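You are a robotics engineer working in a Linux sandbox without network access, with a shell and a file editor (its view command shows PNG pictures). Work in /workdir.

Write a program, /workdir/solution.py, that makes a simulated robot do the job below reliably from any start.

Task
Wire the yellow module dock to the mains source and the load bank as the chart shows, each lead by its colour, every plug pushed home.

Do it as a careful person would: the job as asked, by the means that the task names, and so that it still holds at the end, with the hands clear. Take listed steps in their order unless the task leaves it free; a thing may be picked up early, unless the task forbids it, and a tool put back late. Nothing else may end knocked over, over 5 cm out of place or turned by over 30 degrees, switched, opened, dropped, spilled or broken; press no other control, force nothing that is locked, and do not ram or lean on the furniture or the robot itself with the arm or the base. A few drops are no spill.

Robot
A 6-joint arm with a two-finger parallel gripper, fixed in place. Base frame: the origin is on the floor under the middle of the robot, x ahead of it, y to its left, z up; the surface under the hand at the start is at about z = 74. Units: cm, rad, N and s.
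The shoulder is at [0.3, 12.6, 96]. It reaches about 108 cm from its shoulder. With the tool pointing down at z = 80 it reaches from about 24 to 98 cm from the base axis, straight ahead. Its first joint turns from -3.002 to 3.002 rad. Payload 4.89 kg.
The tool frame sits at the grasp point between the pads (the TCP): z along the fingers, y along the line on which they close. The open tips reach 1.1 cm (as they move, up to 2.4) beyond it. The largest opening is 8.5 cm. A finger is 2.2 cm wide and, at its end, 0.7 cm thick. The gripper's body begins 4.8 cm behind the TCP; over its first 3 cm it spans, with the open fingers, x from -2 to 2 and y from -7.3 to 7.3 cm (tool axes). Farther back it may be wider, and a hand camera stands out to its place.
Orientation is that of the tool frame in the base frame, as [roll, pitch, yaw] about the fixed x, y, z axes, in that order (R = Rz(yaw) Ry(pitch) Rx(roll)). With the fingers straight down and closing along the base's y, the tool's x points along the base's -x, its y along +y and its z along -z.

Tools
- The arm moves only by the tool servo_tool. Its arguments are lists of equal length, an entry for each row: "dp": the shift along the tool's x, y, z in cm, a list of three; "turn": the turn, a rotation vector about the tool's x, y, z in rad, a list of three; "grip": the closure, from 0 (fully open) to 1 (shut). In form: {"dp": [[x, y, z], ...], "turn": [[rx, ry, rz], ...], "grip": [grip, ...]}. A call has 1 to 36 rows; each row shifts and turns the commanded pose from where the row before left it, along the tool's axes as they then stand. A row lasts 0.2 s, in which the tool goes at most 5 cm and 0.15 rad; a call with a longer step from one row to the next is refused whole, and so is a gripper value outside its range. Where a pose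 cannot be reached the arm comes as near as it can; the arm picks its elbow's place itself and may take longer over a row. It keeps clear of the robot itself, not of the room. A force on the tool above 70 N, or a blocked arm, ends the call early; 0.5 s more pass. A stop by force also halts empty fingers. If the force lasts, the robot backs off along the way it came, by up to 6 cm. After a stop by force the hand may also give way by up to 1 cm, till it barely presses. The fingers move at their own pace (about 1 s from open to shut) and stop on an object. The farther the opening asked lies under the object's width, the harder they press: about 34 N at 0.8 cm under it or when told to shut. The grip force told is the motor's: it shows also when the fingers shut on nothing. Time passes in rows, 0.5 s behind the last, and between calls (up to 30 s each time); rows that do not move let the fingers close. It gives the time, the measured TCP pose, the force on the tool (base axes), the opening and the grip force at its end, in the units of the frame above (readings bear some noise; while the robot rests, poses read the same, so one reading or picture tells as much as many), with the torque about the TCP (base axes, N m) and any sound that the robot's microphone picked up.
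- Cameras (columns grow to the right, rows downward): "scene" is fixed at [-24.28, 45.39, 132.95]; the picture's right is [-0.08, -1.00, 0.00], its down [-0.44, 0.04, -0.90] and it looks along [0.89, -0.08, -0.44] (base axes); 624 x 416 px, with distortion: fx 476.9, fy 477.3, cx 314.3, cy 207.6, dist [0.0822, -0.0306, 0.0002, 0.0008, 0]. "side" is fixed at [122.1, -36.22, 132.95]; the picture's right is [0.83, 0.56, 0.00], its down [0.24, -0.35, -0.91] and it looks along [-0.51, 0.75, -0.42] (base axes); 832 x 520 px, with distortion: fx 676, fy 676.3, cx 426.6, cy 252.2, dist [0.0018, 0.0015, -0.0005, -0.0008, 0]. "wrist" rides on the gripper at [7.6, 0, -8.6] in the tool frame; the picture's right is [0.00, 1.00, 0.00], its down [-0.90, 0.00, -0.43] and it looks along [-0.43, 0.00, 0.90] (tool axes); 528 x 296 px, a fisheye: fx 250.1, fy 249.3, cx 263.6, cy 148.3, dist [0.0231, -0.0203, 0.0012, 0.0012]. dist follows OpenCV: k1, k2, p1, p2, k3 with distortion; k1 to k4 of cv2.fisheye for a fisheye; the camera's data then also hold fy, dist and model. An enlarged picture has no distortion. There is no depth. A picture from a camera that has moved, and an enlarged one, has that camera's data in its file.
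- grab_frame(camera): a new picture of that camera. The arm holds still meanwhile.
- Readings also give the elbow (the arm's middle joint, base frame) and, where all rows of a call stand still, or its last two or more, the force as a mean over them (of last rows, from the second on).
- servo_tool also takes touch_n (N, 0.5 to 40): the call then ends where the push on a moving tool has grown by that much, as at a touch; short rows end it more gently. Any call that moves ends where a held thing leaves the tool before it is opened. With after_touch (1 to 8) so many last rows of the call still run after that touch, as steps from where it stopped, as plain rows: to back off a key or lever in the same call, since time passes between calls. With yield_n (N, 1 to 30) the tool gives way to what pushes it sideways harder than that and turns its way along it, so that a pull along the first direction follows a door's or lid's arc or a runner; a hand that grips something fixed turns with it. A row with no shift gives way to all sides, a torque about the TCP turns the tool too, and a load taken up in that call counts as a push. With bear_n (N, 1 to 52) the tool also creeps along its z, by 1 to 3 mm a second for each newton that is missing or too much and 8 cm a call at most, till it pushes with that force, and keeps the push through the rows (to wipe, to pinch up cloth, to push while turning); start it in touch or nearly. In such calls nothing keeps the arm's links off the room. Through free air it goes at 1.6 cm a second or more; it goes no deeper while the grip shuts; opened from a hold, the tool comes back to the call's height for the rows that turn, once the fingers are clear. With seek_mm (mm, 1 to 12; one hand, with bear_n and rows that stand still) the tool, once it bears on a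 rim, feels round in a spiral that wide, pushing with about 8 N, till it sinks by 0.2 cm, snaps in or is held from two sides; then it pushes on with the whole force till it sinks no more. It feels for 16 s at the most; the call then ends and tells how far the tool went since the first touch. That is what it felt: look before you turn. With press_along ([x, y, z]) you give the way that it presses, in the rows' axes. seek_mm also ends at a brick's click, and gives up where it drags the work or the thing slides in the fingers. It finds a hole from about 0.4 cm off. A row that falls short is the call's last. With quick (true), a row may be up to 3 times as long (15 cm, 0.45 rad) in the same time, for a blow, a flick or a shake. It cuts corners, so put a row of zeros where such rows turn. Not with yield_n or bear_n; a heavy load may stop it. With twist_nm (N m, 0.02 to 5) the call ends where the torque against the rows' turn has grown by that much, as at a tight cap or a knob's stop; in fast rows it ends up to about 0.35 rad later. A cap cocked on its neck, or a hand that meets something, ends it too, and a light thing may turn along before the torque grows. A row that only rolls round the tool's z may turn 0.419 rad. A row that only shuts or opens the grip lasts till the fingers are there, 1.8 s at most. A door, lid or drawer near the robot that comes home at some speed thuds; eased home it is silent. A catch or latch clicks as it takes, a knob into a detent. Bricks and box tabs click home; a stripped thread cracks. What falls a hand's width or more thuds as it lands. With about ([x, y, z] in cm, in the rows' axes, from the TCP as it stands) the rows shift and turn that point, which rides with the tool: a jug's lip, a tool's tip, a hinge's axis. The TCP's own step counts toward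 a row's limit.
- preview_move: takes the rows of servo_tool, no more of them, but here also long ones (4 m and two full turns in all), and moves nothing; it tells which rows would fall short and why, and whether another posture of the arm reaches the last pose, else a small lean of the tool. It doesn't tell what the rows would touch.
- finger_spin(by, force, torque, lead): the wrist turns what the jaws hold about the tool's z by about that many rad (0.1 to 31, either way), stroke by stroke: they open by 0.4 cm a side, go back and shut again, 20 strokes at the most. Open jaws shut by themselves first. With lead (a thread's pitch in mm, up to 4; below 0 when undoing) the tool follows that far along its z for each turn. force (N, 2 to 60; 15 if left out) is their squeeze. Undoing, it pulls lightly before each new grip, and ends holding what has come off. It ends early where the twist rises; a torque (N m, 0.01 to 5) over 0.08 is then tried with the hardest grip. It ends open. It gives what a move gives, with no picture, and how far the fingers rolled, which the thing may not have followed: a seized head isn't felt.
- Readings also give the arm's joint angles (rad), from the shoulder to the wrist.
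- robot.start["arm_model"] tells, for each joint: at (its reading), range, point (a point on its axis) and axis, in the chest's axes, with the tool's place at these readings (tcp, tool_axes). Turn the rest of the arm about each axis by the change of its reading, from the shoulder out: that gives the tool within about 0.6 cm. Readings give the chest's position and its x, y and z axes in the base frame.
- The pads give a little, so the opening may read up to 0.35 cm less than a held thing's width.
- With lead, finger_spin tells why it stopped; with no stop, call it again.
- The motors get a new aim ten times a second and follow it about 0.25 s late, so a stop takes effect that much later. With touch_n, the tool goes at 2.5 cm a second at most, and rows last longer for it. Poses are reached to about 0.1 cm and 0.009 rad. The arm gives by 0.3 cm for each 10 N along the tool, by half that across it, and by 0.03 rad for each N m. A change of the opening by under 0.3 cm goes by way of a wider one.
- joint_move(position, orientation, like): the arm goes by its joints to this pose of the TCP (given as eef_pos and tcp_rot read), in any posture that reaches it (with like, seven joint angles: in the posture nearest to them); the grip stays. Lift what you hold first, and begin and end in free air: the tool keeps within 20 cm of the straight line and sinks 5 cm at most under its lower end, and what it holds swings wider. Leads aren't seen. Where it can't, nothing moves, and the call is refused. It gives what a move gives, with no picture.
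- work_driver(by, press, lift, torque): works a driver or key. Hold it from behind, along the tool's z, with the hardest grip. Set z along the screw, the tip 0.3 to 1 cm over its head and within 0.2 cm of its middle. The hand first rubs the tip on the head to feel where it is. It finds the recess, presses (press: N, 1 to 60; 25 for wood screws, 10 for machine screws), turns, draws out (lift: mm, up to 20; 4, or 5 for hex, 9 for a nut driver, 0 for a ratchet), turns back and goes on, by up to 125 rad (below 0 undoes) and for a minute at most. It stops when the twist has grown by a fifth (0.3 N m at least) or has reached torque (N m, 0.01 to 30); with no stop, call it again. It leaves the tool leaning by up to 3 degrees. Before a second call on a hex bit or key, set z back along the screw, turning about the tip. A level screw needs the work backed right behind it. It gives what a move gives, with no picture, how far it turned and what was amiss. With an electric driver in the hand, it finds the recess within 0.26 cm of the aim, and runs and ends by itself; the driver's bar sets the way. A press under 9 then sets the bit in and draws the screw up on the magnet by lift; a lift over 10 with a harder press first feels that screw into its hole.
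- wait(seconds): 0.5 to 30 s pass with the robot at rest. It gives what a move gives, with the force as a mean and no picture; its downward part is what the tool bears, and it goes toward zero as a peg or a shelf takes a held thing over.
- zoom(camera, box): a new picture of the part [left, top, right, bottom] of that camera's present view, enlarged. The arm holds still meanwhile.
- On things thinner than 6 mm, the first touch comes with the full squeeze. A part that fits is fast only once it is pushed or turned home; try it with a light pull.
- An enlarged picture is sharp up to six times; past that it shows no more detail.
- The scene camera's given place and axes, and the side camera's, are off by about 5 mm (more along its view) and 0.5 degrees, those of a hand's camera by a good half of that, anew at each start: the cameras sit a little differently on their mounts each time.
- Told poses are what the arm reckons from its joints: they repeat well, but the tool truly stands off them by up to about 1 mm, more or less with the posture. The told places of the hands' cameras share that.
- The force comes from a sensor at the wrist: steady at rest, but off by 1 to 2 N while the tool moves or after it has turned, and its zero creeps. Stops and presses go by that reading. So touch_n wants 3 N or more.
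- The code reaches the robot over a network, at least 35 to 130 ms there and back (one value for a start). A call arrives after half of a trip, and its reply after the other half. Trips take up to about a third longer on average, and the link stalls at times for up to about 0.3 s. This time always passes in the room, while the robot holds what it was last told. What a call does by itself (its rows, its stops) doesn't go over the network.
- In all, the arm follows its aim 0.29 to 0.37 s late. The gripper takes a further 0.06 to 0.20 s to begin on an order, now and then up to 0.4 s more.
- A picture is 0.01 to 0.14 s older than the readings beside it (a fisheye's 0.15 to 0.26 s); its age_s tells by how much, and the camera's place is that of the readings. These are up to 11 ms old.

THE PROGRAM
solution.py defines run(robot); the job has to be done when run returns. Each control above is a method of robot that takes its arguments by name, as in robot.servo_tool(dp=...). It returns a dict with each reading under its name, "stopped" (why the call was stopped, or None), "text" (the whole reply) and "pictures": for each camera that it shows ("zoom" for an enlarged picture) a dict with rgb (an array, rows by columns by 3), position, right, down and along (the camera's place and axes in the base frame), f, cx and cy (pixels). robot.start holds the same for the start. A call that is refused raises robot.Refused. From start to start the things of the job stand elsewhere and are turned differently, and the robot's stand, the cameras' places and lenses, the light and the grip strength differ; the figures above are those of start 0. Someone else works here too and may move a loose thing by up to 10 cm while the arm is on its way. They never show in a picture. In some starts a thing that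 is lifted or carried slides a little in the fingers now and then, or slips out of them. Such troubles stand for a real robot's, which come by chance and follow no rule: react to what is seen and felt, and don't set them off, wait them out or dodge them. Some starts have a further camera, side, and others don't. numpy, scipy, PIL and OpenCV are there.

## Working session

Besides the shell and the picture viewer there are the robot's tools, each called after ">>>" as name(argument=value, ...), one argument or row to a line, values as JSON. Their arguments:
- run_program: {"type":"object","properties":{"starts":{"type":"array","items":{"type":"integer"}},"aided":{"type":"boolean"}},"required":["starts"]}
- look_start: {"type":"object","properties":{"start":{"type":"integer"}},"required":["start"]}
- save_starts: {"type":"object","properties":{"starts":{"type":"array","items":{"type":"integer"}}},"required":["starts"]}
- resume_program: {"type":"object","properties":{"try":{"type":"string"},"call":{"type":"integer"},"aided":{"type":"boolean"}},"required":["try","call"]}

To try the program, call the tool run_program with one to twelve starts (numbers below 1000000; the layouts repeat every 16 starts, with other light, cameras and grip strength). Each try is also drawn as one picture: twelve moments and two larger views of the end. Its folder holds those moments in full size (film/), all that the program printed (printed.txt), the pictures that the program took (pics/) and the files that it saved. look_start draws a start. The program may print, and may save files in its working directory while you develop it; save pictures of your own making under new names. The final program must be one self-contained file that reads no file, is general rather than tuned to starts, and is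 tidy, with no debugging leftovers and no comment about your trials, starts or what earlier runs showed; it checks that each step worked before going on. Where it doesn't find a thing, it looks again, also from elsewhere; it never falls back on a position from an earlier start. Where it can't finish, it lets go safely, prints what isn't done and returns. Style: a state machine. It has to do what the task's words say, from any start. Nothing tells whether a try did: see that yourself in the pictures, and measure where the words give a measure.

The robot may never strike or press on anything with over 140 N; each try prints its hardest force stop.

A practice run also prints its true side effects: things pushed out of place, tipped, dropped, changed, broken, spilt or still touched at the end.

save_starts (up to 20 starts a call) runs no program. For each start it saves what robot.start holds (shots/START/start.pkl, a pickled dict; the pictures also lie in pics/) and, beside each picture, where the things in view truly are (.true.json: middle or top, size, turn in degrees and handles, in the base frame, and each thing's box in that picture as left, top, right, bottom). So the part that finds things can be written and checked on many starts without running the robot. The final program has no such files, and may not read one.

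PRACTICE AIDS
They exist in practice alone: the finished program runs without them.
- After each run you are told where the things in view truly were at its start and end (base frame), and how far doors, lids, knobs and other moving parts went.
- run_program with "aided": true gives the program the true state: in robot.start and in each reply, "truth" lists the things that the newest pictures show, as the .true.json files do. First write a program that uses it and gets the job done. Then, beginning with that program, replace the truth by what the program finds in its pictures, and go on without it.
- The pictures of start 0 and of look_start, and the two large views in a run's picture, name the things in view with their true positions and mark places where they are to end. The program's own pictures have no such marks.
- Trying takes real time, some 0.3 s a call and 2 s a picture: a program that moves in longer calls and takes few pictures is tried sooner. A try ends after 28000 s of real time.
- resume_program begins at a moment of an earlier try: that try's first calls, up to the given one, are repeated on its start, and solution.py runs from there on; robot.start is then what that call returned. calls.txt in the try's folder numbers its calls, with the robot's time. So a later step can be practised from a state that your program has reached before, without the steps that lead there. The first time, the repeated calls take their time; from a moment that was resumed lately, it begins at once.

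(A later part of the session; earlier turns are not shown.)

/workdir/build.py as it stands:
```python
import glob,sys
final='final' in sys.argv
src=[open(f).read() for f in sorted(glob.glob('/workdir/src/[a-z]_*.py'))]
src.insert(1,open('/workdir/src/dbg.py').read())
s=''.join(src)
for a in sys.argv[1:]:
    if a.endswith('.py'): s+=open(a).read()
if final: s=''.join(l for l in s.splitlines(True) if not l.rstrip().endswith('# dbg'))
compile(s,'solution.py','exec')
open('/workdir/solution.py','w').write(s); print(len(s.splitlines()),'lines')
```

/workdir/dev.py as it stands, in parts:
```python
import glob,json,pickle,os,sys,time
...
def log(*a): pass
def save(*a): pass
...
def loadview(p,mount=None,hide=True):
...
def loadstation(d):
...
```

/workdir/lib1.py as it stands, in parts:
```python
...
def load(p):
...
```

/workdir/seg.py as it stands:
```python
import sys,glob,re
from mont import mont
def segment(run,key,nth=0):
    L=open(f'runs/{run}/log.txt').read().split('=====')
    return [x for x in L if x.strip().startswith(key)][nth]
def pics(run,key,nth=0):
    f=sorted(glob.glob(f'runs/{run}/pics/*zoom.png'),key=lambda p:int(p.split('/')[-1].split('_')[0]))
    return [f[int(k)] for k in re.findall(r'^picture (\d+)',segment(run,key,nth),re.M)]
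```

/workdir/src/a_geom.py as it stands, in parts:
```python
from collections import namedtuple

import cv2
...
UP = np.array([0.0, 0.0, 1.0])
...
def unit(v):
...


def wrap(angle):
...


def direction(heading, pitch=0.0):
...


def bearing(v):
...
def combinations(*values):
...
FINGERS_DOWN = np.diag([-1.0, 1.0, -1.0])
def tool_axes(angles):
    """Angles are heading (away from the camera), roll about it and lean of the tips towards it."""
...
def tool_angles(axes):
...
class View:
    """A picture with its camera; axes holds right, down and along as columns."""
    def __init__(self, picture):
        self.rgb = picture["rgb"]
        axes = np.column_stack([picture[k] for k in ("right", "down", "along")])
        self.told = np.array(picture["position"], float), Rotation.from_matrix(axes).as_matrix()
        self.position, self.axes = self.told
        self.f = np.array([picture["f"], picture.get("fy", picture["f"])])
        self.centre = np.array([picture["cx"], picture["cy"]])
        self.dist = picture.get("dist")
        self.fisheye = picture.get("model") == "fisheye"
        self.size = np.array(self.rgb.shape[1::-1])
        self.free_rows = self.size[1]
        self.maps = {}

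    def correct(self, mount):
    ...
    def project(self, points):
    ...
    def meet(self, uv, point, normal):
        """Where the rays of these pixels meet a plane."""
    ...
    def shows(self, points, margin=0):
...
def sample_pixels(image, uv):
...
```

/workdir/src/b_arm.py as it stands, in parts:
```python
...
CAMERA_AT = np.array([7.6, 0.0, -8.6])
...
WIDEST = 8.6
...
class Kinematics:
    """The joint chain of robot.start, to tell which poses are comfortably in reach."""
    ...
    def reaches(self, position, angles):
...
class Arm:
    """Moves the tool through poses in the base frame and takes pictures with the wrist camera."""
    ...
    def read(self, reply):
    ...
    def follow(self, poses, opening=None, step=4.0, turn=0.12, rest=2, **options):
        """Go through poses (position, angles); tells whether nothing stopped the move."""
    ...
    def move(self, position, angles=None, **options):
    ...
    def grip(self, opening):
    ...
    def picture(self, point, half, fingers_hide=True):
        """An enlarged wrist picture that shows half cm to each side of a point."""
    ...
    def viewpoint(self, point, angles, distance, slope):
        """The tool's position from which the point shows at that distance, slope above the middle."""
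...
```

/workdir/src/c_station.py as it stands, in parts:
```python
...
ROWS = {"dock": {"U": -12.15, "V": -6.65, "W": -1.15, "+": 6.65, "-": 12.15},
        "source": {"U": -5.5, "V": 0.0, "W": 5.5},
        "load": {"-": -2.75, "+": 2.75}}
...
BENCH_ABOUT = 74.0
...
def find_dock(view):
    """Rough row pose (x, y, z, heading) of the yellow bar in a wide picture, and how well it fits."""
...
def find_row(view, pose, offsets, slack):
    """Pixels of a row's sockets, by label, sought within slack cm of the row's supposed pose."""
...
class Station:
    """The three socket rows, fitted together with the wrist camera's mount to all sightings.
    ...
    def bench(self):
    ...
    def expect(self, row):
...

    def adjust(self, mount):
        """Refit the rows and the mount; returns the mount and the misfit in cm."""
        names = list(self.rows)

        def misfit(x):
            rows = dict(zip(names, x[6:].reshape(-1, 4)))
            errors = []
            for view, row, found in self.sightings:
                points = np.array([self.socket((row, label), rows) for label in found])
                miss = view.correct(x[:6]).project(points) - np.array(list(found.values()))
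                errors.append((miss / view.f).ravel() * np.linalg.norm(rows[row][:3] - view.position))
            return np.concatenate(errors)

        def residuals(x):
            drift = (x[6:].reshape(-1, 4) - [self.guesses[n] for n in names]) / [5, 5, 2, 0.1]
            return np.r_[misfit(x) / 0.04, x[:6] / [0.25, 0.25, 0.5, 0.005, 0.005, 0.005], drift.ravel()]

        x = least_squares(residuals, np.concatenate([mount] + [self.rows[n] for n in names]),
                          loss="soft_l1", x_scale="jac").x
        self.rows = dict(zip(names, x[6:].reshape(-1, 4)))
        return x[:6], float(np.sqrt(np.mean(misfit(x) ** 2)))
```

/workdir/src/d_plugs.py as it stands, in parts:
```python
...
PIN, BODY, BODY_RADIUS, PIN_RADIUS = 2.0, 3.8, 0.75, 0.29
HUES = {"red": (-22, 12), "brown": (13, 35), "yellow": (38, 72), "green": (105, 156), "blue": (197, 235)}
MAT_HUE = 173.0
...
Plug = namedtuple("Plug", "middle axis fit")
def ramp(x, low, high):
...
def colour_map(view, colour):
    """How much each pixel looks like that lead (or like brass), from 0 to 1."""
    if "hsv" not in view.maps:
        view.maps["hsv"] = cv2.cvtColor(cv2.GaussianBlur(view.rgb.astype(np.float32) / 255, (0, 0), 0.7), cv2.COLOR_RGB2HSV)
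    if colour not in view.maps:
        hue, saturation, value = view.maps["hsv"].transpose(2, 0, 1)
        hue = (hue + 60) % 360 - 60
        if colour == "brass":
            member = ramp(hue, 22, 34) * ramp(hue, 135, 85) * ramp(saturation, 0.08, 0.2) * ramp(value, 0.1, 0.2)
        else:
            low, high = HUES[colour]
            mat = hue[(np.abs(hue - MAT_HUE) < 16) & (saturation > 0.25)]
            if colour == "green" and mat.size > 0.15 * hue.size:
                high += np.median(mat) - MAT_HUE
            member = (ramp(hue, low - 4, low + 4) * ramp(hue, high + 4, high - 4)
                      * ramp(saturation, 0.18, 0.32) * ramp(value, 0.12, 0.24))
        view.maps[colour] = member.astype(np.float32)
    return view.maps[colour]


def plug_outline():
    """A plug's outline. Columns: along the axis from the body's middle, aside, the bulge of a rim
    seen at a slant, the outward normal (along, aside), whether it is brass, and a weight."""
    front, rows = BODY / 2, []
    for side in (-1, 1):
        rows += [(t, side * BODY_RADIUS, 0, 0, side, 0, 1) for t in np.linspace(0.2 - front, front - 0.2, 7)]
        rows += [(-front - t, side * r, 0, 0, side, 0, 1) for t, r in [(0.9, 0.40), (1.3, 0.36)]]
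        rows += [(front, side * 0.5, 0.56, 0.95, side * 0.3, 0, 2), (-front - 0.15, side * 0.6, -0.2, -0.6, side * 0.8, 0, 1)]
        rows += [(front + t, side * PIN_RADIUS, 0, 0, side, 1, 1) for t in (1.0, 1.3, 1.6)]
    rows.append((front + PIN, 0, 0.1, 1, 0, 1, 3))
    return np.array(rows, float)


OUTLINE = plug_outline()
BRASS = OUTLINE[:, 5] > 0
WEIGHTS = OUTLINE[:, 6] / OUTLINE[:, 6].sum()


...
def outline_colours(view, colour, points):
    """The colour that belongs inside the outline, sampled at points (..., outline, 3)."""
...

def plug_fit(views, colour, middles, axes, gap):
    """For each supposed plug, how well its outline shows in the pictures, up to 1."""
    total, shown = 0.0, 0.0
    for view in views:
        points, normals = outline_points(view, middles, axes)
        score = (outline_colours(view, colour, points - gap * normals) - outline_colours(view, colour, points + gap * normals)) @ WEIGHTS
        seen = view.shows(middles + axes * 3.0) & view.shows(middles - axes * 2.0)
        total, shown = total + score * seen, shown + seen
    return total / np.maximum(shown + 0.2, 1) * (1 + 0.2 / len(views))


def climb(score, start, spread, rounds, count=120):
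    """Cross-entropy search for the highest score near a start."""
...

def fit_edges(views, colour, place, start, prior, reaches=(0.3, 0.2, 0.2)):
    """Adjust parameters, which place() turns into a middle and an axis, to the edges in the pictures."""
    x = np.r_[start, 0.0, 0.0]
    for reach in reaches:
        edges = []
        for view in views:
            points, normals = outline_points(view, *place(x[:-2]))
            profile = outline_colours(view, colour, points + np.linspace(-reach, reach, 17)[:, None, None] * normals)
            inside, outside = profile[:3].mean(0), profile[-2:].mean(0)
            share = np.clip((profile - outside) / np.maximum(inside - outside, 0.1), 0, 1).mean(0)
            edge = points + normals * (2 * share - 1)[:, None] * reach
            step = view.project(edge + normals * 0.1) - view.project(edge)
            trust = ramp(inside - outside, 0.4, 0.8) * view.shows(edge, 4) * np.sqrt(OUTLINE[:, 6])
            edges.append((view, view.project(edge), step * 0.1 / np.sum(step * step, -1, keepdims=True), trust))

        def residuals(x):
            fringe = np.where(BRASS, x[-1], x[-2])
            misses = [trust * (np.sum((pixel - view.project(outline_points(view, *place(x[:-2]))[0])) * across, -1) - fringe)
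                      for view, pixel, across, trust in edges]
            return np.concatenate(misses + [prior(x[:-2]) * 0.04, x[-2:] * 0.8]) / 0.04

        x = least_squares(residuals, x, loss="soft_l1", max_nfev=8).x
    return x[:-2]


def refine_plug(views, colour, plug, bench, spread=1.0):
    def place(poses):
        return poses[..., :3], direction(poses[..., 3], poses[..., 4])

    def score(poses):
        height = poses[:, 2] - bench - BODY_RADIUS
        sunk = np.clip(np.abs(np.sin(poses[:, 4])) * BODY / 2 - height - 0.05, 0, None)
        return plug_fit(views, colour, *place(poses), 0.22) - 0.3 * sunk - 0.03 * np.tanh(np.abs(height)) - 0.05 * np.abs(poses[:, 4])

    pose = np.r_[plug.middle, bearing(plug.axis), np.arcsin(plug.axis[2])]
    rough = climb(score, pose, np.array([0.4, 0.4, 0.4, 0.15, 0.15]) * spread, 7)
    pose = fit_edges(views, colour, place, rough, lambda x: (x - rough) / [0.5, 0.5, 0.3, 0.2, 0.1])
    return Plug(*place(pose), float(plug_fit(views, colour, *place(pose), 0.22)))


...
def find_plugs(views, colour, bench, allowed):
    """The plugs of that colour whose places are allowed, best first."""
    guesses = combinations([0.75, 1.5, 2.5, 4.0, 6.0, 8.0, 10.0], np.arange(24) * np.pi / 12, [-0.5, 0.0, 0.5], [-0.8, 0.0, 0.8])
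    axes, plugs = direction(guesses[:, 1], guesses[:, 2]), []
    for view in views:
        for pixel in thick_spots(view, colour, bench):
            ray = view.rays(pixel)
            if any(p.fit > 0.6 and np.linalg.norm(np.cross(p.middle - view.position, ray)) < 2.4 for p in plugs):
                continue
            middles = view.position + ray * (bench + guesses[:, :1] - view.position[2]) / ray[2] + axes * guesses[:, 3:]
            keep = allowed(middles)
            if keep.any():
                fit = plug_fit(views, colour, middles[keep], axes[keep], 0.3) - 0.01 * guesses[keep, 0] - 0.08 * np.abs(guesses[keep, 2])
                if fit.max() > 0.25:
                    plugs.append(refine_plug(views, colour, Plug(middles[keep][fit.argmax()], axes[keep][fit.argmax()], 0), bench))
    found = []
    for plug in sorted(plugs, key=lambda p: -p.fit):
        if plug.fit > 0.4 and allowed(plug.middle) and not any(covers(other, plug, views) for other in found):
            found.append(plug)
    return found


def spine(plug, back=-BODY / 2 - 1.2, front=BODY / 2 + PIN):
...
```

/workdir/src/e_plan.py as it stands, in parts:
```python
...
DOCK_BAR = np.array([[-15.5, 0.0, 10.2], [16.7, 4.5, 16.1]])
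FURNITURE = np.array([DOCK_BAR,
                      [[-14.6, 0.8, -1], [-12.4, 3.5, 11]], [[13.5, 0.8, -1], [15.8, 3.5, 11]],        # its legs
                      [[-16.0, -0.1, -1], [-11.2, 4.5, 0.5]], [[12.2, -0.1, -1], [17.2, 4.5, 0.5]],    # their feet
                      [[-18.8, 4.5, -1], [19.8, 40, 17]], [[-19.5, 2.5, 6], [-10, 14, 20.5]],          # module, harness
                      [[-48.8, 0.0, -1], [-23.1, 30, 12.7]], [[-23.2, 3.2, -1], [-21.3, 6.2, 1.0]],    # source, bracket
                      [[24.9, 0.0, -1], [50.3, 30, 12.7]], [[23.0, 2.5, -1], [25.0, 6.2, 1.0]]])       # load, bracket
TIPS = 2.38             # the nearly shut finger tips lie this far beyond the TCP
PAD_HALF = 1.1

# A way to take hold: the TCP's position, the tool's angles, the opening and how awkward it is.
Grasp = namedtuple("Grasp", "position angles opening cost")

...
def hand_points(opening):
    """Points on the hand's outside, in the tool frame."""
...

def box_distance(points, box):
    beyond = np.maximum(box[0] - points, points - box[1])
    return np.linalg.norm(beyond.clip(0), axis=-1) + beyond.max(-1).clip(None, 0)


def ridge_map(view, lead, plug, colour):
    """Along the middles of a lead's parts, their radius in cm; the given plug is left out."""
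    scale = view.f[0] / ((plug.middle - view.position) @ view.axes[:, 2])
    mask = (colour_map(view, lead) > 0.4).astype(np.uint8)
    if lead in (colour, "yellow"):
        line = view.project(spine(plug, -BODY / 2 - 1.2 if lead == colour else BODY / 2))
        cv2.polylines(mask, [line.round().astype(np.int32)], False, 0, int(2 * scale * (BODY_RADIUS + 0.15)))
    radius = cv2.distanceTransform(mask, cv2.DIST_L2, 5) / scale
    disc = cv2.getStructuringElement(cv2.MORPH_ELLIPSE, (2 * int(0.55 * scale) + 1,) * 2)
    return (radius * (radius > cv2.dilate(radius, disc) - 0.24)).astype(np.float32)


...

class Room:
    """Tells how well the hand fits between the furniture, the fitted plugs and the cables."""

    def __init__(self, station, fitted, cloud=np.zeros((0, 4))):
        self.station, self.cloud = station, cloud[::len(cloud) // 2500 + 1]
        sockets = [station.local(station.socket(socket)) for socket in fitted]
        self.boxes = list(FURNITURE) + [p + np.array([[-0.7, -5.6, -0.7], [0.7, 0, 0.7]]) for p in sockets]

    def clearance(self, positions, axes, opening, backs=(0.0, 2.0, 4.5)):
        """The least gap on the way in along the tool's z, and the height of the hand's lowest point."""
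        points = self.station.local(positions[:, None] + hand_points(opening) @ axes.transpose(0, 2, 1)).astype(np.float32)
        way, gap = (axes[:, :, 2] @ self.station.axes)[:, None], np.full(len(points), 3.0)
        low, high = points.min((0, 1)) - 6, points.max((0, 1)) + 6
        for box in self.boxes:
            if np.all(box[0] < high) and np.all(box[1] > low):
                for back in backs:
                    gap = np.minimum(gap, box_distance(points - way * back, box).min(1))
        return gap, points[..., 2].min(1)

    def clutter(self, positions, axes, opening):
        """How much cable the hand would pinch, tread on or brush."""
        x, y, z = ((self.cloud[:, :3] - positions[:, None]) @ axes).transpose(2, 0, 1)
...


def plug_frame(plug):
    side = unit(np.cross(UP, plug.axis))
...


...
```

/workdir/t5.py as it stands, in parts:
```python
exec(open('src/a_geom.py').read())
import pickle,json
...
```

```bash
cd /workdir && python3 - <<'EOF'
s=open('src/d_plugs.py').read()
s=s.replace("ramp(hue, 22, 34) * ramp(hue, 135, 85)","ramp(hue, 28, 38) * ramp(hue, 135, 85)")
s=s.replace('''        view.maps[colour] = member.astype(np.float32)''','''            if view.glare:
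                member = np.maximum(member, ramp(value, 0.9, 0.98) * ramp(np.abs(hue - MAT_HUE) + 400 * (0.15 - saturation).clip(0), 20, 40))
        view.maps[colour] = member.astype(np.float32)''')
s=s.replace("rows.append((front + PIN, 0, 0.1, 1, 0, 1, 3))","rows.append((front + PIN, 0, 0.1, 1, 0, 1, 4))")
s=s.replace('''WEIGHTS = OUTLINE[:, 6] / OUTLINE[:, 6].sum()
''','''WHOLE = OUTLINE[:, 6]
REAR = WHOLE * (OUTLINE[:, 0] < 1.0) * np.where(OUTLINE[:, 0] < -BODY / 2, 3, 1)     # what shows of a fitted plug
''')
s=s.replace("def plug_fit(views, colour, middles, axes, gap):","def plug_fit(views, colour, middles, axes, gap, weights=WHOLE):")
s=s.replace("        score = (outline_colours(view, colour, points - gap * normals) - outline_colours(view, colour, points + gap * normals)) @ WEIGHTS\n",
"        contrast = outline_colours(view, colour, points - gap * normals) - outline_colours(view, colour, points + gap * normals)\n")
s=s.replace("total + score * seen, shown + seen","total + contrast @ weights / weights.sum() * seen, shown + seen")
s=s.replace("def fit_edges(views, colour, place, start, prior, reaches=(0.3, 0.2, 0.2)):","def fit_edges(views, colour, place, start, prior, reaches=(0.3, 0.2), weights=WHOLE):")
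s=s.replace("np.sqrt(OUTLINE[:, 6])","np.sqrt(weights)")
s=s.replace('''    rough = climb(score, pose, np.array([0.4, 0.4, 0.4, 0.15, 0.15]) * spread, 7)
''','''    pose = climb(score, pose, [0.4, 0.4, 0.4, 0.15, 0.15], 5)
    slid = pose + np.outer(np.arange(-2.5, 2.51, 0.1), np.r_[place(pose)[1], 0, 0])
    slid = np.vstack([slid, slid * [1, 1, 1, 1, -1] + [0, 0, 0, np.pi, 0]])
    rough = climb(score, slid[score(slid).argmax()], [0.2, 0.2, 0.25, 0.08, 0.1], 4)
''')
s=s.replace("def refine_plug(views, colour, plug, bench, spread=1.0):","def refine_plug(views, colour, plug, bench):")
s=s.replace("plug.fit > 0.4 and allowed","plug.fit > 0.5 and allowed")
s+='''

def plug_nearby(view, colour, plug):
    """A plug seen before, found again in one close picture at the same height."""
    heading, pitch = bearing(plug.axis), np.arcsin(plug.axis[2])

    def place(x):
        return plug.middle + x[..., :3] * [1, 1, 0], direction(heading + x[..., 2], pitch)

    x = climb(lambda x: plug_fit([view], colour, *place(x), 0.18) - 0.03 * np.sum(x * x, -1), np.zeros(3), [0.25, 0.25, 0.05], 5)
    x = fit_edges([view], colour, place, x, lambda x: x / [0.5, 0.5, 0.1], (0.2, 0.15))
    return Plug(*place(x), float(plug_fit([view], colour, *place(x), 0.18)))


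def plug_in_hand(view, colour, arm, expected):
    """The plug between the fingers, in the tool frame; it is taken to lie as expected unless it clearly does not."""
    start, view.glare = np.r_[expected.middle, np.arcsin(expected.axis[2])], True

    def place(x):
        return arm.position + x[..., :3] @ arm.axes.T, direction(np.pi, x[..., 3]) @ arm.axes.T

    def search(spread):
        x = climb(lambda x: plug_fit([view], colour, *place(x), 0.12) - 0.02 * np.sum(((x - start) / spread) ** 2, -1),
                  start, spread * 0.6, 8, 200)
        x = fit_edges([view], colour, place, x, lambda x: (x - start) / spread * 3, (0.15, 0.1))
        return Plug(x[:3], direction(np.pi, x[3]), float(plug_fit([view], colour, *place(x), 0.12)))

    firm, slipped = search(np.array([0.6, 0.3, 0.04, 0.015])), search(np.array([1.0, 0.3, 0.4, 0.3]))
    log("held", start, "firm", firm.middle, "%.2f %.2f" % (firm.axis[2], firm.fit), "slipped", slipped.middle, "%.2f %.2f" % (slipped.axis[2], slipped.fit))  # dbg
    return slipped if slipped.fit > firm.fit + 0.08 else firm


def plug_in_socket(views, colour, socket, inward):
    """How far a plug of that colour stands out from being home, and how well it shows there."""
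    across = np.cross(inward, UP)

    def place(x):
        return socket - inward * (BODY / 2 + x[..., :1]) + across * x[..., 1:2], inward + 0 * x[..., :1]

    trials = combinations(np.arange(-0.4, PIN, 0.05), np.arange(-0.3, 0.31, 0.1))
    x = trials[np.argmax(plug_fit(views, colour, *place(trials), 0.15, REAR) - 0.02 * np.abs(trials).sum(1))]
    x = fit_edges(views, colour, place, x, lambda y: (y - x) / 0.3, (0.2, 0.15), REAR)
    return x[0], float(plug_fit(views, colour, *place(x), 0.18, REAR))
'''
open('src/d_plugs.py','w').write(s)
s=open('src/a_geom.py').read()
s=s.replace("        self.maps = {}\n","        self.glare = False      # whether overexposed parts count as a lead's colour\n        self.maps = {}\n")
s=s.replace("from collections import namedtuple\n","from collections import Counter, namedtuple\nfrom enum import Enum, auto\n")
open('src/a_geom.py','w').write(s)

s=open('src/e_plan.py').read()
s=s.replace('''# A way to take hold: the TCP's position, the tool's angles, the opening and how awkward it is.
Grasp = namedtuple("Grasp", "position angles opening cost")''','''# A way to take hold: the TCP's position, the tool's angles, the opening, how awkward it is,
# and whether it is good for pushing the plug in or only for shifting it to a better place.
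Grasp = namedtuple("Grasp", "position angles opening cost firm")''')
a=s.index('def ridge_map'); b=s.index('class Room')
s=s[:a]+'''def ridge_map(view, lead, around, blank):
    """Along the middles of a lead's parts, their radius in cm; what lies along the blank line is left out."""
    scale = view.f[0] / ((around - view.position) @ view.axes[:, 2])
    mask = (colour_map(view, lead) > 0.4).astype(np.uint8)
    if blank is not None:
        cv2.polylines(mask, [view.project(blank).round().astype(np.int32)], False, 0, int(2 * scale * (BODY_RADIUS + 0.15)))
    radius = cv2.distanceTransform(mask, cv2.DIST_L2, 5) / scale
    disc = cv2.getStructuringElement(cv2.MORPH_ELLIPSE, (2 * int(0.55 * scale) + 1,) * 2)
    return (radius * (radius > cv2.dilate(radius, disc) - 0.24)).astype(np.float32)


def cable_cloud(views, station, around, reach, top, blanks):
    """Balls (x, y, z, radius) round a place that look like the same lead in all pictures.

    blanks names the leads to look for, each with a line to leave out or None.
    """
    steps = np.arange(-reach, reach + 0.01, 0.25)
    local = station.local(around) * [1, 1, 0] + combinations(steps, steps, np.arange(0.23, top, 0.35))
    points, cloud = station.place(local[(box_distance(local, DOCK_BAR) > 2.5) & (local[:, 1] < 2.5)]), [np.zeros((0, 4))]
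    points = points[np.all([view.shows(points) for view in views], 0)]
    pixels = [view.project(points) for view in views]
    for lead, blank in blanks.items() if len(points) else ():
        radius = np.min([sample_pixels(ridge_map(view, lead, around, blank), uv) for view, uv in zip(views, pixels)], 0)
        cloud.append(np.column_stack([points, radius])[radius > 0.05])
    return np.vstack(cloud)


def cloud_round_plug(views, station, colour, plug):
    blanks = {**dict.fromkeys(HUES), "yellow": spine(plug, BODY / 2), colour: spine(plug)}
    return cable_cloud(views, station, plug.middle, 8.0, 12.0, blanks)


'''+s[b:]
a=s.index('def plug_frame')
s=s[:a]+'''def plug_frame(axis):
    side = unit(np.cross(UP, axis))
    return np.stack([axis, side, np.cross(axis, side)], -1)


def grasps_across(plug, room, facing, rolls, leans, shifts, opening):
    """Hand poses across a plug, as deep as the bench allows.

    Returns roll, lean and shift along the plug, the positions and tool axes, how far the pads
    reach past the plug's axis, the gap to the furniture and the cost of the cables in the way.
    """
    roll, lean, shift = combinations(rolls, leans, shifts).T
    axes = plug_frame(plug.axis * facing) @ Rotation.from_euler("XY", np.column_stack([roll, -lean])).as_matrix() @ FINGERS_DOWN
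    positions = plug.middle + shift[:, None] * plug.axis - axes[:, :, 2] * (TIPS - 0.5)
    sink = (room.station.bench + 0.1 - lowest(positions, axes, opening)).clip(0) / np.maximum(-axes[:, 2, 2], 0.1)
    positions = positions - axes[:, :, 2] * sink[:, None]
    overlap = 0.5 - sink + 0.6 * np.abs(np.tan(lean))
    return roll, lean, shift, positions, axes, overlap, room.clearance(positions, axes, opening), room.clutter(positions, axes, opening)


def best_grasp(options, kinematics, firm):
    for cost, position, axes, opening in sorted(options, key=lambda option: option[0])[:60]:
        if kinematics.reaches(position, tool_angles(axes)):
            return Grasp(position, tool_angles(axes), opening, float(cost), firm)
    return None


def firm_grasp(plug, room, kinematics, noise):
    """The best grasp across the plug's body from which it can be pushed into a socket."""
    options = []
    for opening in (3.2, 2.4):
        roll, lean, shift, positions, axes, overlap, gap, clutter = grasps_across(
            plug, room, 1, np.linspace(-0.36, 0.36, 13), [0.0, 0.1, 0.2, 0.3, 0.42], [-0.1, -0.5, -1.0], opening)
        cost = (4 * (lean - 0.2) ** 2 + 2 * roll ** 2 + 0.5 * (shift + 0.5) ** 2 + 0.25 * (3.2 - opening)
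                + 0.8 * ramp(gap, 1.2, 0.3) + 2.5 * ramp(overlap, 0.45, 0.15) + clutter + noise(len(gap)))
        options += [(cost[i], positions[i], axes[i], opening) for i in np.flatnonzero((gap > 0.3) & (overlap > 0.18))]
    return best_grasp(options, kinematics, True)


def shifting_grasp(plug, room, kinematics, noise):
    """The best hold of any kind on the plug, its pin or its sleeve, good enough to draw it aside."""
    options = []
    for facing in (1, -1):
        for opening, shifts in [(2.1, [-1.6, -0.6, 0.5, 1.5]), (2.8, [-1.6, -0.6, 0.5, 1.5]), (1.6, [-3.5, 3.15])]:
            roll, lean, shift, positions, axes, overlap, gap, clutter = grasps_across(
                plug, room, facing, np.linspace(-0.7, 0.7, 15), np.linspace(-0.45, 0.6, 8), shifts, opening)
            cost = (SHIFTING_COST + lean ** 2 + roll ** 2 + 0.05 * shift ** 2 + 0.2 * (2.8 - opening) + 0.1 * (facing < 0)
                    + 0.8 * ramp(gap, 1.0, 0.25) + 2 * ramp(overlap, 0.3, -0.45) + clutter + noise(len(gap)))
            least = -0.45 if opening > 2 else -0.1
            options += [(cost[i], positions[i], axes[i], opening) for i in np.flatnonzero((gap > 0.25) & (overlap > least))]
    return best_grasp(options, kinematics, False)


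def plan_grasp(plug, room, kinematics, noise=np.zeros):
    firm = firm_grasp(plug, room, kinematics, noise)
    if firm and firm.cost < SHIFTING_COST:
        return firm
    return min(filter(None, [firm, shifting_grasp(plug, room, kinematics, noise)]), key=lambda grasp: grasp.cost, default=None)


def plan_place(plug, room, reachable):
    """A free place on the bench for a plug, near where it is, and the turn that makes it easy to take there."""
    station = room.station
    here = station.local(plug.middle)
    right, inward, turn = combinations(np.clip(here[0], -40, 36) + np.arange(-6.0, 6.1, 2), np.arange(-22.0, -8.9, 1), np.arange(-0.9, 0.91, 0.3)).T
    middles, heading = station.place(np.column_stack([right, inward, 0 * turn + BODY_RADIUS])), bearing(plug.axis) + turn
    axes = plug_frame(direction(heading)) @ tool_axes([0, 0, 0.2])
    positions = middles - axes[:, :, 2] * (TIPS - 0.5)
    way = np.hypot(right - here[0], inward - here[1])
    cost = (room.clutter(positions, axes, 4.5) + 2 * ramp(room.clearance(positions, axes, 3.2), 3.0, 0.5) + 0.08 * way
            + 0.4 * (4 - way).clip(0) + 0.4 * np.abs(turn) + 0.3 * (wrap(heading - station.heading) / 1.5) ** 2)
    for i in np.argsort(cost)[:80]:
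        if reachable(middles[i], turn[i]):
            return middles[i], turn[i]
    return station.place([0.6 * here[0], -14, BODY_RADIUS]), 0.0
'''
s=s.replace("PAD_HALF = 1.1\n","SHIFTING_COST = 2.0     # what it costs to take a plug twice\n")
a=s.index('    def clearance'); b=s.index('    def clutter')
s=s[:a]+'''    def clearance(self, positions, axes, opening):
        """The least gap to the furniture and the fitted plugs on the way in along the tool's z."""
        points = self.station.local(positions[:, None] + hand_points(opening) @ axes.transpose(0, 2, 1)).astype(np.float32)
        way, gap = (axes[:, :, 2] @ self.station.axes)[:, None].astype(np.float32), np.full(len(points), 3.0)
        for back in (0.0, 2.0, 4.5):
            moved = points - way * back
            for box in self.boxes:
                near = np.all((moved > box[0] - 3) & (moved < box[1] + 3), -1)
                np.minimum.at(gap, np.nonzero(near)[0], box_distance(moved[near], box))
        return gap

'''+s[b:]
s=s.replace('''def box_distance(''','''def lowest(positions, axes, opening):
    """The height of the hand's lowest point; all but the fingers count as lower than they are."""
    points = hand_points(opening)
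    return positions[:, 2] + (axes[:, 2] @ points.T - 1.2 * (points[:, 2] < -2)).min(1)


def box_distance(''')
open('src/e_plan.py','w').write(s)
EOF
cat > src/f_job.py <<'EOF'


# ---------------------------------------------------------------- the job

# The chart: each lead's two sockets, the one away from the dock first.
WIRING = {"yellow": [("source", "U"), ("dock", "U")],
          "red": [("source", "W"), ("dock", "W")],
          "green": [("source", "V"), ("dock", "V")],
          "brown": [("load", "+"), ("dock", "+")],
          "blue": [("load", "-"), ("dock", "-")]}
# Views of the socket rows: row, turn from straight on, lean, distance.
SURVEY_VIEWS = [("dock", 0.0, 0.6, 27), ("dock", 0.6, 0.2, 29), ("source", 0.5, 0.2, 24), ("source", -0.4, 0.4, 24),
                ("dock", -0.6, 0.2, 29), ("load", -0.6, 0.25, 24), ("load", 0.3, 0.45, 24)]
# Where to look for the plugs of the source's leads (mirrored for the load's), in station coordinates.
SEARCH_PLACES = [(-11, -13, 0), (-32, -13, 0), (11, -13, 0), (-18, -30, 0), (-11, -5, 0)]
# Offsets (to the right, up) at which the pin feels for the hole.
POKES = [(0, 0), (0, -0.4), (0, 0.4), (0, -0.8), (0, 0.8), (0.35, 0.2), (-0.35, 0.2), (0.35, -0.2), (-0.35, -0.2)]
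SHUT, LOOSE = 0.0, 3.0      # openings
TRAVEL_HEIGHT, CARRY_HEIGHT = 23.0, 17.0
HOME_WITHIN = 0.25
TRIES_PER_LEAD = 14


class State(Enum):
    SURVEY = auto()     # find the sockets
    CHOOSE = auto()     # find the loose plugs and pick the next one
    INSPECT = auto()    # look at it closely and plan the grasp
    GRASP = auto()
    SET_DOWN = auto()   # lay it where it can be taken better
    CARRY = auto()      # bring it before its socket and see how it lies in the fingers
    ENTER = auto()      # feel the pin into the hole
    PUSH = auto()       # push it home, let go and look
    REGRIP = auto()     # take hold of a plug that is in its socket but not home
    CHECK = auto()      # look at all the sockets once more
    FINISH = auto()


class Job:
    def __init__(self, robot):
        self.robot, self.arm = robot, Arm(robot)
        self.random = np.random.default_rng(1)
        self.station = None
        self.fitted = {}                # socket -> colour of the plug in it
        self.proud = {}                 # socket -> how far its plug stands out
        self.tries, self.misses, self.pushes = Counter(), Counter(), Counter()
        self.checks = 0
        self.colour = self.socket = self.plug = self.grasp = self.held = None
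        self.overview = []

    def run(self):
        state = State.SURVEY
        while state is not State.FINISH:
            log("=====" if state is State.CHOOSE else "--", state.name, self.colour, self.socket)  # dbg
            state = getattr(self, "on_" + state.name.lower())()
        self.on_finish()

    # ------------------------------------------------------------ moving and looking

    def travel(self, position, angles, opening=None):
        """Go somewhere over the top of everything on the bench."""
        arm, height = self.arm, BENCH_ABOUT + TRAVEL_HEIGHT
        up, over = np.r_[arm.aim[:2], max(arm.aim[2], height)], np.r_[position[:2], max(position[2], height)]
        return arm.follow([(up, arm.angles), (over, angles), (position, angles)], opening=opening)

    def look(self, point, angles, distance, half, slope=0.25):
        """A picture of a point, from the nearest pose to the wanted one that is in reach."""
        for ease in (0.0, 0.25, 0.5, 0.75, 1.0):
            for lean in (0.0, 0.15):
                eased = np.array(angles) + ease * np.array([0, -0.15 - angles[1], 0]) + [0, 0, lean]
                position = self.arm.viewpoint(point, eased, distance - 3 * ease, slope)
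                position[2] = max(position[2], BENCH_ABOUT + TRAVEL_HEIGHT - 1)
                if self.arm.kinematics.reaches(position, eased):
                    self.travel(position, eased)
                    return self.arm.picture(point, half)
        log("unreachable view", point, angles)  # dbg
        return None

    def look_around(self, point, half, distance):
        sides = [(0.35, -0.1), (0.0, 0.42), (-0.35, -0.1)]
        views = [self.look(point, [self.station.heading, roll, lean], distance, half)
                 for roll, lean in (sides if self.arm.angles[1] >= 0 else sides[::-1])]
        return [view for view in views if view]

    def back_out(self, opening, distance=16.0):
        """Let go and draw the hand back along the fingers."""
        self.arm.grip(opening)
        self.arm.move(self.arm.position - self.arm.axes[:, 2] * distance)

    def is_loose(self, points):
        """Whether a loose plug could have its middle at these points."""
        local = self.station.local(points)
        free = (local[..., 1] < 4) & (np.min([box_distance(local, box) for box in FURNITURE], 0) > 0.0)
        for socket in self.fitted:
            free &= np.linalg.norm(points - self.station.socket(socket) + self.station.inward(socket) * 3, axis=-1) > 3.0
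        return free

    def open_sockets(self, colour):
        return [socket for socket in WIRING[colour] if socket not in self.fitted]

    def holding(self):
        return 2 * BODY_RADIUS - 0.3 < self.arm.width < 2 * BODY_RADIUS + 0.15

    # ------------------------------------------------------------ finding the sockets

    def sight_row(self, row, turn, lean, distance):
        """Look at a row of sockets and refit the station; tells how many sockets showed."""
        station = self.station
        known = any(seen == row for _, seen, _ in station.sightings)
        if not known and row != "dock":
            station.expect(row)
        pose = station.rows[row]
        half = max(map(abs, ROWS[row].values())) + (4 if known else 8)
        view = self.look(pose[:3], [pose[3] + turn, 0, lean], distance, half, 0.05)
        found = find_row(view, pose, ROWS[row], 2 if known else 6) if view else {}
        if len(found) >= (1 if known else max(2, len(ROWS[row]) - 2)) or (found and row != "dock" and station.agrees(view, row, found)):
            station.sightings.append((view, row, found))
            self.arm.mount, misfit = station.adjust(self.arm.mount)
            log("row", row, list(found), station.rows[row], "misfit %.3f" % misfit)  # dbg
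            return len(found)
        return 0

    def dock_guesses(self):
        """Rough poses of the dock: from the fixed cameras first, then from a sweep with the wrist camera."""
        for camera in ("scene", "side"):
            if camera in self.robot.start["pictures"]:
                yield find_dock(View(self.robot.start["pictures"][camera]))
        for heading in (0.6, 0.0, 1.2, -0.6, -1.2):
            self.travel(direction(heading) * 50 + UP * (BENCH_ABOUT + 42), [heading, 0, 0.1])
            for camera in ("wrist", "scene"):
                yield find_dock(View(self.robot.grab_frame(camera=camera)["pictures"][camera]))

    def on_survey(self):
        for pose, fit in self.dock_guesses():
            if fit > 0.4:
                self.station, self.arm.mount = Station(pose), np.zeros(6)
                if self.sight_row("dock", 0.0, 0.1, 34) or self.sight_row("dock", 0.2, 0.35, 38):
                    break
        else:
            self.station = None
            return State.FINISH
        for view in SURVEY_VIEWS:
            self.sight_row(*view)
        for row in ROWS:
            for turn, lean in [(0.0, 0.55), (-0.3, 0.1), (0.4, 0.3), (-0.7, 0.5)]:
                if self.station.times_seen(row) < 2:
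                    self.sight_row(row, turn, lean, 26)
        log("station", self.station.rows, self.arm.mount)  # dbg
        save("station", (self.station.rows, self.arm.mount))  # dbg
        return State.CHOOSE

    # ------------------------------------------------------------ choosing and taking a plug

    def pending(self):
        """The leads still to be worked on, on one side of the dock at a time."""
        leads = [colour for colour, sockets in WIRING.items() if self.open_sockets(colour)
                 and self.tries[colour] < TRIES_PER_LEAD and self.station.times_seen(sockets[0][0])]
        leads.sort(key=lambda colour: self.misses[colour] // 3)
        return [colour for colour in leads if WIRING[colour][0][0] == WIRING[leads[0]][0][0]]

    def on_choose(self):
        leads, station, kinematics = self.pending(), self.station, self.arm.kinematics
        if not leads:
            return State.CHECK
        mirror, room = [1 if WIRING[leads[0]][0][0] == "source" else -1, 1, 1], Room(station, self.fitted)
        for place in SEARCH_PLACES:
            self.overview, options = self.look_around(station.place(np.multiply(place, mirror)), 23, 40), []
            for colour in leads:
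                for plug in find_plugs(self.overview, colour, station.bench, self.is_loose)[:len(self.open_sockets(colour))]:
                    grasp = plan_grasp(plug, room, kinematics)
                    log("plug", colour, station.local(plug.middle), plug.axis @ station.axes, "fit %.2f" % plug.fit, grasp and (round(grasp.cost, 2), grasp.firm))  # dbg
                    if grasp:
                        cost = (grasp.cost - 0.2 * station.local(plug.middle)[1] + 6 * (1 - plug.fit)
                                + 1.0 * self.misses[colour] + 6 * len(self.open_sockets(colour)))
                        options.append((cost, colour, plug))
            if options:
                break
        else:
            self.tries.update(dict.fromkeys(leads, 5))
            self.misses.update(dict.fromkeys(leads, 3))
            return State.CHOOSE
        options.sort(key=lambda option: option[0])
        _, self.colour, self.plug = options[0]
        later = Room(station, list(self.fitted) + self.open_sockets(self.colour)[:1])
        for _, colour, plug in options[1:]:
            if len(self.open_sockets(colour)) == 2 and colour != self.colour and not plan_grasp(plug, later, kinematics):
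                self.colour, self.plug = colour, plug       # it would be out of reach afterwards
                break
        self.socket = self.open_sockets(self.colour)[0]
        self.tries[self.colour] += 1
        return State.INSPECT

    def missed(self):
        self.misses[self.colour] += 1
        return State.CHOOSE

    def on_inspect(self):
        station = self.station
        views = self.look_around(self.plug.middle, 11, 35)
        plugs = [plug for plug in find_plugs(views, self.colour, station.bench, self.is_loose) if plug.fit > 0.6] if views else []
        if not plugs:
            return self.missed()
        self.plug = min(plugs, key=lambda plug: np.linalg.norm(plug.middle - self.plug.middle) - 10 * plug.fit)
        room = Room(station, self.fitted, cloud_round_plug(views, station, self.colour, self.plug))
        spread = 0.3 * min(self.misses[self.colour], 3)
        self.grasp = plan_grasp(self.plug, room, self.arm.kinematics, lambda count: spread * self.random.random(count))
        log("close", station.local(self.plug.middle), self.plug.axis @ station.axes, "fit %.2f" % self.plug.fit, self.grasp and (self.grasp.angles, self.grasp.opening, round(self.grasp.cost, 2), self.grasp.firm))  # dbg
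        return State.GRASP if self.grasp else self.missed()

    def on_grasp(self):
        arm, grasp = self.arm, self.grasp
        way = tool_axes(grasp.angles)[:, 2]
        self.travel(grasp.position - way * 20, grasp.angles, grasp.opening)
        if not arm.move(grasp.position - way * 8) or not arm.move(grasp.position - way * 4, grasp.angles, touch_n=10):
            self.back_out(grasp.opening)
            return self.missed()
        plug = plug_nearby(arm.picture(self.plug.middle, 5.5, fingers_hide=False), self.colour, self.plug)
        log("hover", (plug.middle - self.plug.middle) @ plug_frame(plug.axis), "%.2f fit %.2f" % (wrap(bearing(plug.axis) - bearing(self.plug.axis)), plug.fit))  # dbg
        if plug.fit < 0.55 * self.plug.fit:
            self.back_out(grasp.opening)
            return self.missed()
        position = grasp.position + plug.middle - self.plug.middle
        arm.move(position - way * 1.8, grasp.angles, touch_n=6, rest=1)
        if not arm.stopped:
            arm.move(position, grasp.angles, touch_n=5, step=0.4)
        if (position - arm.position) @ way > (0.3 if grasp.firm else 0.5):
            self.back_out(grasp.opening)
            return self.missed()
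        arm.grip(SHUT)
        self.plug = plug
        self.held = Plug(arm.axes.T @ (plug.middle - arm.position) * [1, 0, 1], unit(arm.axes.T @ plug.axis * [1, 0, 1]), 1.0)
        if grasp.firm and self.holding():
            return State.CARRY
        if arm.width > 0.35:
            return State.SET_DOWN
        self.back_out(grasp.opening)
        return self.missed()

    def on_set_down(self):
        arm, station = self.arm, self.station
        plug = Plug(arm.position + arm.axes @ self.held.middle, arm.axes @ self.held.axis, 1.0)
        around = station.place([station.local(plug.middle)[0], -15, 0])
        others = {lead: None for lead in HUES if lead != self.colour}
        room = Room(station, self.fitted, cable_cloud(self.overview, station, around, 10.0, 1.0, others))
        level = arm.angles * [1, 1, 0] + [0, 0, np.clip(np.arcsin(self.held.axis[2]), -0.45, 0.55)]

        def pose(middle, turn):
            angles = level + [turn, 0, 0]
            position = middle - tool_axes(angles) @ self.held.middle
            position[2] += max(0, station.bench + 0.2 - lowest(position[None], tool_axes(angles)[None], 2.6)[0])
            return position, angles

        position, angles = pose(*plan_place(plug, room, lambda middle, turn: arm.kinematics.reaches(*pose(middle, turn))))
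        log("place", station.local(position), angles)  # dbg
        clear = arm.position + UP * 1.0 - station.axes[:, 1] * np.clip(station.local(plug.middle)[1] + 8, 0, 5)
        if arm.follow([(clear, arm.angles), (position + UP * 2.0, angles)], step=1.0, turn=0.06):
            arm.move(position, angles, touch_n=4, step=0.5)
        self.back_out(max(arm.width + 1.0, 2.4))
        return State.CHOOSE

    # ------------------------------------------------------------ plugging in

    def socket_pose(self, depth, offset=(0, 0)):
        """The tool's pose with the held plug on the socket's axis and its pin that far in."""
        inward = self.station.inward(self.socket)
        tip = self.station.socket(self.socket) + inward * depth + self.station.axes @ [offset[0], 0, offset[1]]
        angles = np.array([bearing(inward), self.roll, np.arcsin(self.held.axis[2])])
        return self.tip_pose(tip, angles)

    def tip_pose(self, tip, angles):
        return tip - tool_axes(angles) @ (self.held.middle + self.held.axis * (BODY / 2 + PIN)), angles

    def depth(self):
        """How far the pin is in the socket, going by the hand's position."""
        tip = self.arm.position + self.arm.axes @ (self.held.middle + self.held.axis * (BODY / 2 + PIN))
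        return (tip - self.station.socket(self.socket)) @ self.station.inward(self.socket)

    def choose_roll(self):
        """Roll the hand about the plug as little as the arm's reach allows."""
        for self.roll in (0.0, -0.12, 0.12, -0.24, 0.24):
            if self.arm.kinematics.reaches(*self.socket_pose(PIN + 1.0)):
                return True
        self.roll = 0.0
        return False

    def on_carry(self):
        arm, station = self.arm, self.station
        self.choose_roll()
        lifted = arm.position - arm.axes[:, 2] * 5
        right, inward, _ = station.local(lifted)
        tip = station.socket(self.socket) - station.inward(self.socket) * 12 + UP * 3
        position, angles = self.tip_pose(tip, self.socket_pose(0)[1] - [0, 0, 0.45])
        arm.follow([(lifted, arm.angles), (station.place([right, min(inward, -10), CARRY_HEIGHT]), arm.angles),
                    (np.r_[position[:2], max(position[2], station.bench + CARRY_HEIGHT)], angles), (position, angles)],
                   step=2.0, turn=0.1)
        if arm.width < 0.35:
            arm.grip(LOOSE)
            return State.CHOOSE
        if arm.stopped or not self.holding():
            return State.SET_DOWN
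        view = arm.picture(arm.position + arm.axes @ [-1.0, 0, 1.6], 4.2, fingers_hide=False)
        self.held = plug_in_hand(view, self.colour, arm, self.held)
        lean = np.arcsin(self.held.axis[2])
        reach = -self.held.middle[0] + BODY / 2
        if self.held.fit < 0.4 or not -0.08 < lean < 0.58 or reach < 1.45 or not self.choose_roll():
            return State.SET_DOWN
        return State.ENTER

    def on_enter(self):
        arm, inward = self.arm, self.station.inward(self.socket)
        position, angles = self.socket_pose(-3.0, (0, 1.0))
        arm.move(position, angles, step=2.0, rest=0)
        for number, offset in enumerate([(0, 0)] + POKES):
            arm.move(*self.socket_pose(-0.7, offset), touch_n=10, step=1.0)
            if not arm.stopped:
                arm.move(*self.socket_pose(-0.5, offset))
                arm.move(*self.socket_pose(1.2, offset), touch_n=10, step=0.2, rest=1)
            depth = self.depth()
            log("poke", offset, "depth %.2f" % depth)  # dbg
            if not self.holding():
                break
            if not arm.stopped or (depth > 0.45 and number):
                return State.PUSH
            if number == 0:
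                # The pin's tip is on the panel, which tells how far along the line of sight it is.
                sight = unit(self.held.middle + self.held.axis * (BODY / 2 + PIN) - CAMERA_AT)
                slide = np.clip(-depth / (inward @ arm.axes @ sight), -1.0, 1.0)
                self.held = self.held._replace(middle=self.held.middle + sight * slide)
            arm.move(arm.position - inward * (1.0 + max(depth, 0)), rest=1)
        arm.move(arm.position - inward * 4)
        self.misses[self.colour] += 1
        return State.SET_DOWN

    def on_push(self):
        arm, inward = self.arm, self.station.inward(self.socket)
        arm.heard = ""
        arm.move(arm.position + inward * (PIN + 0.7 - self.depth()), touch_n=20, step=0.2)
        if not arm.stopped and "snap" not in arm.heard:
            arm.move(arm.position + inward * 0.6, touch_n=12, step=0.15)
        depth, snapped = self.depth(), "snap" in arm.heard
        arm.move(arm.position - inward * 0.4, opening=LOOSE, rest=4)
        arm.move(arm.position + UP * 6 - inward * 0.5)
        socket = self.station.socket(self.socket)
        proud, fit = plug_in_socket([arm.picture(socket - inward * 3, 5.5, fingers_hide=False)], self.colour, socket, inward)
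        log("pushed", self.colour, self.socket, "depth %.2f proud %.2f fit %.2f" % (depth, proud, fit), arm.heard)  # dbg
        self.pushes[self.socket] += 1
        self.proud.pop(self.socket, None)
        if fit < 0.45 and not snapped:
            self.fitted.pop(self.socket, None)
            return self.missed()
        self.fitted[self.socket] = self.colour
        if not snapped and proud > HOME_WITHIN:
            self.proud[self.socket] = proud
            if self.pushes[self.socket] < 4:
                return State.REGRIP
        self.misses[self.colour] = 0
        return State.CHOOSE

    def on_regrip(self):
        arm = self.arm
        self.held = Plug(np.array([-0.5, 0.0, TIPS - 0.5]), direction(np.pi, 0.2), 1.0)
        self.choose_roll()
        position, angles = self.socket_pose(PIN - self.proud[self.socket])
        self.travel(position + UP * 4, angles, LOOSE)
        arm.move(position, angles, touch_n=6, step=0.8)
        arm.grip(SHUT)
        if self.holding():
            return State.PUSH
        self.pushes[self.socket] += 1
        self.back_out(LOOSE, 8.0)
        return State.CHOOSE

    # ------------------------------------------------------------ ending

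    def on_check(self):
        station = self.station
        self.checks += 1
        for row, labels in [("load", "-+"), ("dock", "+-"), ("dock", "UVW"), ("source", "UVW")]:
            sockets = [(row, label) for label in labels if (row, label) in self.fitted]
            if not sockets:
                continue
            middle = np.mean([station.socket(socket) - station.inward(socket) * 3 for socket in sockets], 0)
            views = self.look_around(middle, 9.5, 27)
            for socket in sockets if views else ():
                proud, fit = plug_in_socket(views, self.fitted[socket], station.socket(socket), station.inward(socket))
                log("check", socket, "proud %.2f fit %.2f" % (proud, fit))  # dbg
                self.proud.pop(socket, None)
                if fit < 0.4:
                    del self.fitted[socket]
                elif proud > HOME_WITHIN:
                    self.proud[socket] = proud
        if self.checks > 5:
            return State.FINISH
        for socket in self.proud:
            if self.pushes[socket] < 5:
                self.socket, self.colour = socket, self.fitted[socket]
                return State.REGRIP
        return State.CHOOSE if self.pending() else State.FINISH

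    def on_finish(self):
        if self.station is None:
            print("Not done: the yellow dock was not found, so no lead is wired.")
            return
        self.travel(self.station.place([0, -20, 36]), [self.station.heading, 0, 0], WIDEST)
        faults = [f"the {colour} plug is not {'home ' if socket in self.fitted else ''}in {' '.join(socket)}"
                  for colour, sockets in WIRING.items() for socket in sockets
                  if socket not in self.fitted or socket in self.proud]
        print("Not done: " + "; ".join(faults) + "." if faults else "All ten plugs are home.")


def run(robot):
    Job(robot).run()
EOF
python3 - <<'EOF'
s=open('/workdir/src/c_station.py').read()
s=s.replace('''    def adjust(self, mount):''','''    def times_seen(self, row):
        return sum(seen == row for _, seen, _ in self.sightings)

    def agrees(self, view, row, found):
        """Whether these sockets show about where they are supposed to be."""
        places = view.meet(np.array(list(found.values())), self.rows[row][:3], direction(self.rows[row][3]))
        return np.linalg.norm(places - [self.socket((row, label)) for label in found], axis=1).max() < 1.5

    def adjust(self, mount):''')
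open('/workdir/src/c_station.py','w').write(s)
s=open('/workdir/src/f_job.py').read()
s=s.replace("        self.checks = 0\n","        self.checks, self.roll = 0, 0.0\n")
open('/workdir/src/f_job.py','w').write(s)
EOF
cat > t12.py <<'EOF'
from dev import *
from seg import *
K=Kinematics(pickle.load(open('shots/2/start.pkl','rb')))
for run,key,cs in [('010_start2','brown',['brown','blue']),('010_start0',"yellow ('dock",['yellow']),('010_start2',"yellow ('dock",['yellow','red'])]:
  st,m=loadstation('runs/'+run); vs=[loadview(p,m) for p in pics(run,key)[:3]]
  for c in cs:
    t=time.time(); ps=find_plugs(vs,c,st.bench,lambda p: st.local(p)[...,1]<3.5); print(time.time()-t)
    for p in ps:
        t=time.time(); room=Room(st,[],cloud_round_plug(vs,st,c,p)); g=plan_grasp(p,room,K); print(c,st.local(p.middle),p.axis@st.axes,round(p.fit,2),g and (st.local(g.position),g.angles,g.opening,round(g.cost,2),g.firm),'%.1f'%(time.time()-t))
t=time.time(); mid,turn=plan_place(p,Room(st,[],cable_cloud(vs,st,st.place([-2,-15,0]),10.,1.,{'yellow':None,'blue':None})),lambda a,b:True); print(st.local(mid),turn,time.time()-t)
EOF
python3 t12.py; python3 build.py
```

```text
0.324068546295166
brown [ 13.83 -10.81   0.67] [-0.92  0.4   0.  ] 1.0 (array([ 14.67, -11.18,   2.65]), array([1.95, 0.  , 0.2 ]), 2.4, 1.85, True) 0.5
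brown [15.56 -6.86  0.65] [-0.92  0.4   0.01] 0.99 (array([16.41, -7.23,  2.66]), array([1.95, 0.  , 0.21]), 3.2, 0.03, True) 0.3
0.35864686965942383
blue [  3.22 -17.56   0.68] [-0.93 -0.37  0.  ] 1.0 (array([  4.06, -17.23,   2.65]), array([2.74, 0.  , 0.2 ]), 3.2, 0.0, True) 0.4
blue [  1.62 -13.55   0.67] [-0.93 -0.37  0.  ] 1.0 (array([  2.46, -13.22,   2.65]), array([2.74, 0.  , 0.2 ]), 3.2, 0.0, True) 0.3
0.6042027473449707
yellow [-13.82  -6.58   0.76] [0.82 0.58 0.01] 1.0 (array([-14.56,  -7.11,   2.66]), array([-0.17,  0.  ,  0.21]), 3.2, 0.0, True) 0.4
yellow [-35.3  -17.2    1.69] [0.93 0.06 0.36] 0.52 (array([-36.76, -17.3 ,   3.1 ]), array([-0.72,  0.  ,  0.56]), 3.2, 0.0, True) 0.3
1.3603184223175049
yellow [-10.81  -3.36   0.78] [ 1.   -0.06 -0.  ] 0.94 (array([-9.98, -4.39,  3.1 ]), array([-0.84,  0.4 , -0.15]), 2.1, 3.66, False) 1.1
yellow [10.02  0.8  10.6 ] [-0.76 -0.5   0.42] 0.55 None 0.9
0.32659101486206055
red [-4.59 -9.52  0.7 ] [ 1.    0.08 -0.  ] 1.0 (array([-5.48, -9.59,  2.65]), array([-0.71,  0.  ,  0.2 ]), 3.2, 0.0, True) 0.3
red [-2.01 -2.58  0.7 ] [1.   0.08 0.  ] 1.0 (array([-2.52, -3.9 ,  3.03]), array([-0.7,  0.5,  0. ]), 2.1, 4.08, False) 0.9
[ -4.01 -10.     0.75] -2.220446049250313e-16 0.22108745574951172
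1248 lines
```

```bash
cd /workdir && wc -l src/*.py; cat > summ.py <<'EOF'
import sys,re,glob
# compact digest of runs: python3 summ.py 012 [full]
for d in sorted(glob.glob(f'runs/{sys.argv[1]}*'),key=lambda d:(d[5:8],int(d.split('start')[1]))):
    L=open(d+'/log.txt').read(); out=[]; segs=L.split('=====')
    print('#',d[5:],open(d+'/printed.txt').read().strip()[-300:],'| cycles',len(segs)-2)
    for k,sg in enumerate(segs[1:],1):
        states=re.findall(r'^-- (\w+)',sg,re.M); pk=re.findall(r'^poke .*depth (\S+)',sg,re.M); ps=re.findall(r'^pushed .*?(depth.*)',sg,re.M)
        normal=states==['INSPECT','GRASP','CARRY','ENTER','PUSH'] and len(pk)==1 and 'snap' in ps[0]
        ck=[c for c in re.findall(r'^check (.*)',sg,re.M) if abs(float(c.split()[-3]))>0.15 or float(c.split()[-1])<0.7]
        if (normal or (states==['CHECK'] and not ck)) and 'full' not in sys.argv: continue
        who=re.findall(r'^-- \w+ (.*)',sg,re.M)
        g=lambda p:' '.join(re.sub(r'\s+',' ',x) for x in re.findall(p,sg,re.M))
        print(f' {k}',who[0].replace("'",'') if who else '','>'.join(s[:3] for s in states),g(r'^close (.*)').replace('array',''),'|hov',g(r'^hover.* (fit.*)'),'|',g(r'^held .*(firm.*)'),'|',' '.join(pk),'|',' ; '.join(ps),ck or '')
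EOF
```

```text
  118 src/a_geom.py
  130 src/b_arm.py
  166 src/c_station.py
  232 src/d_plugs.py
    4 src/dbg.py
  187 src/e_plan.py
  411 src/f_job.py
 1248 total
```

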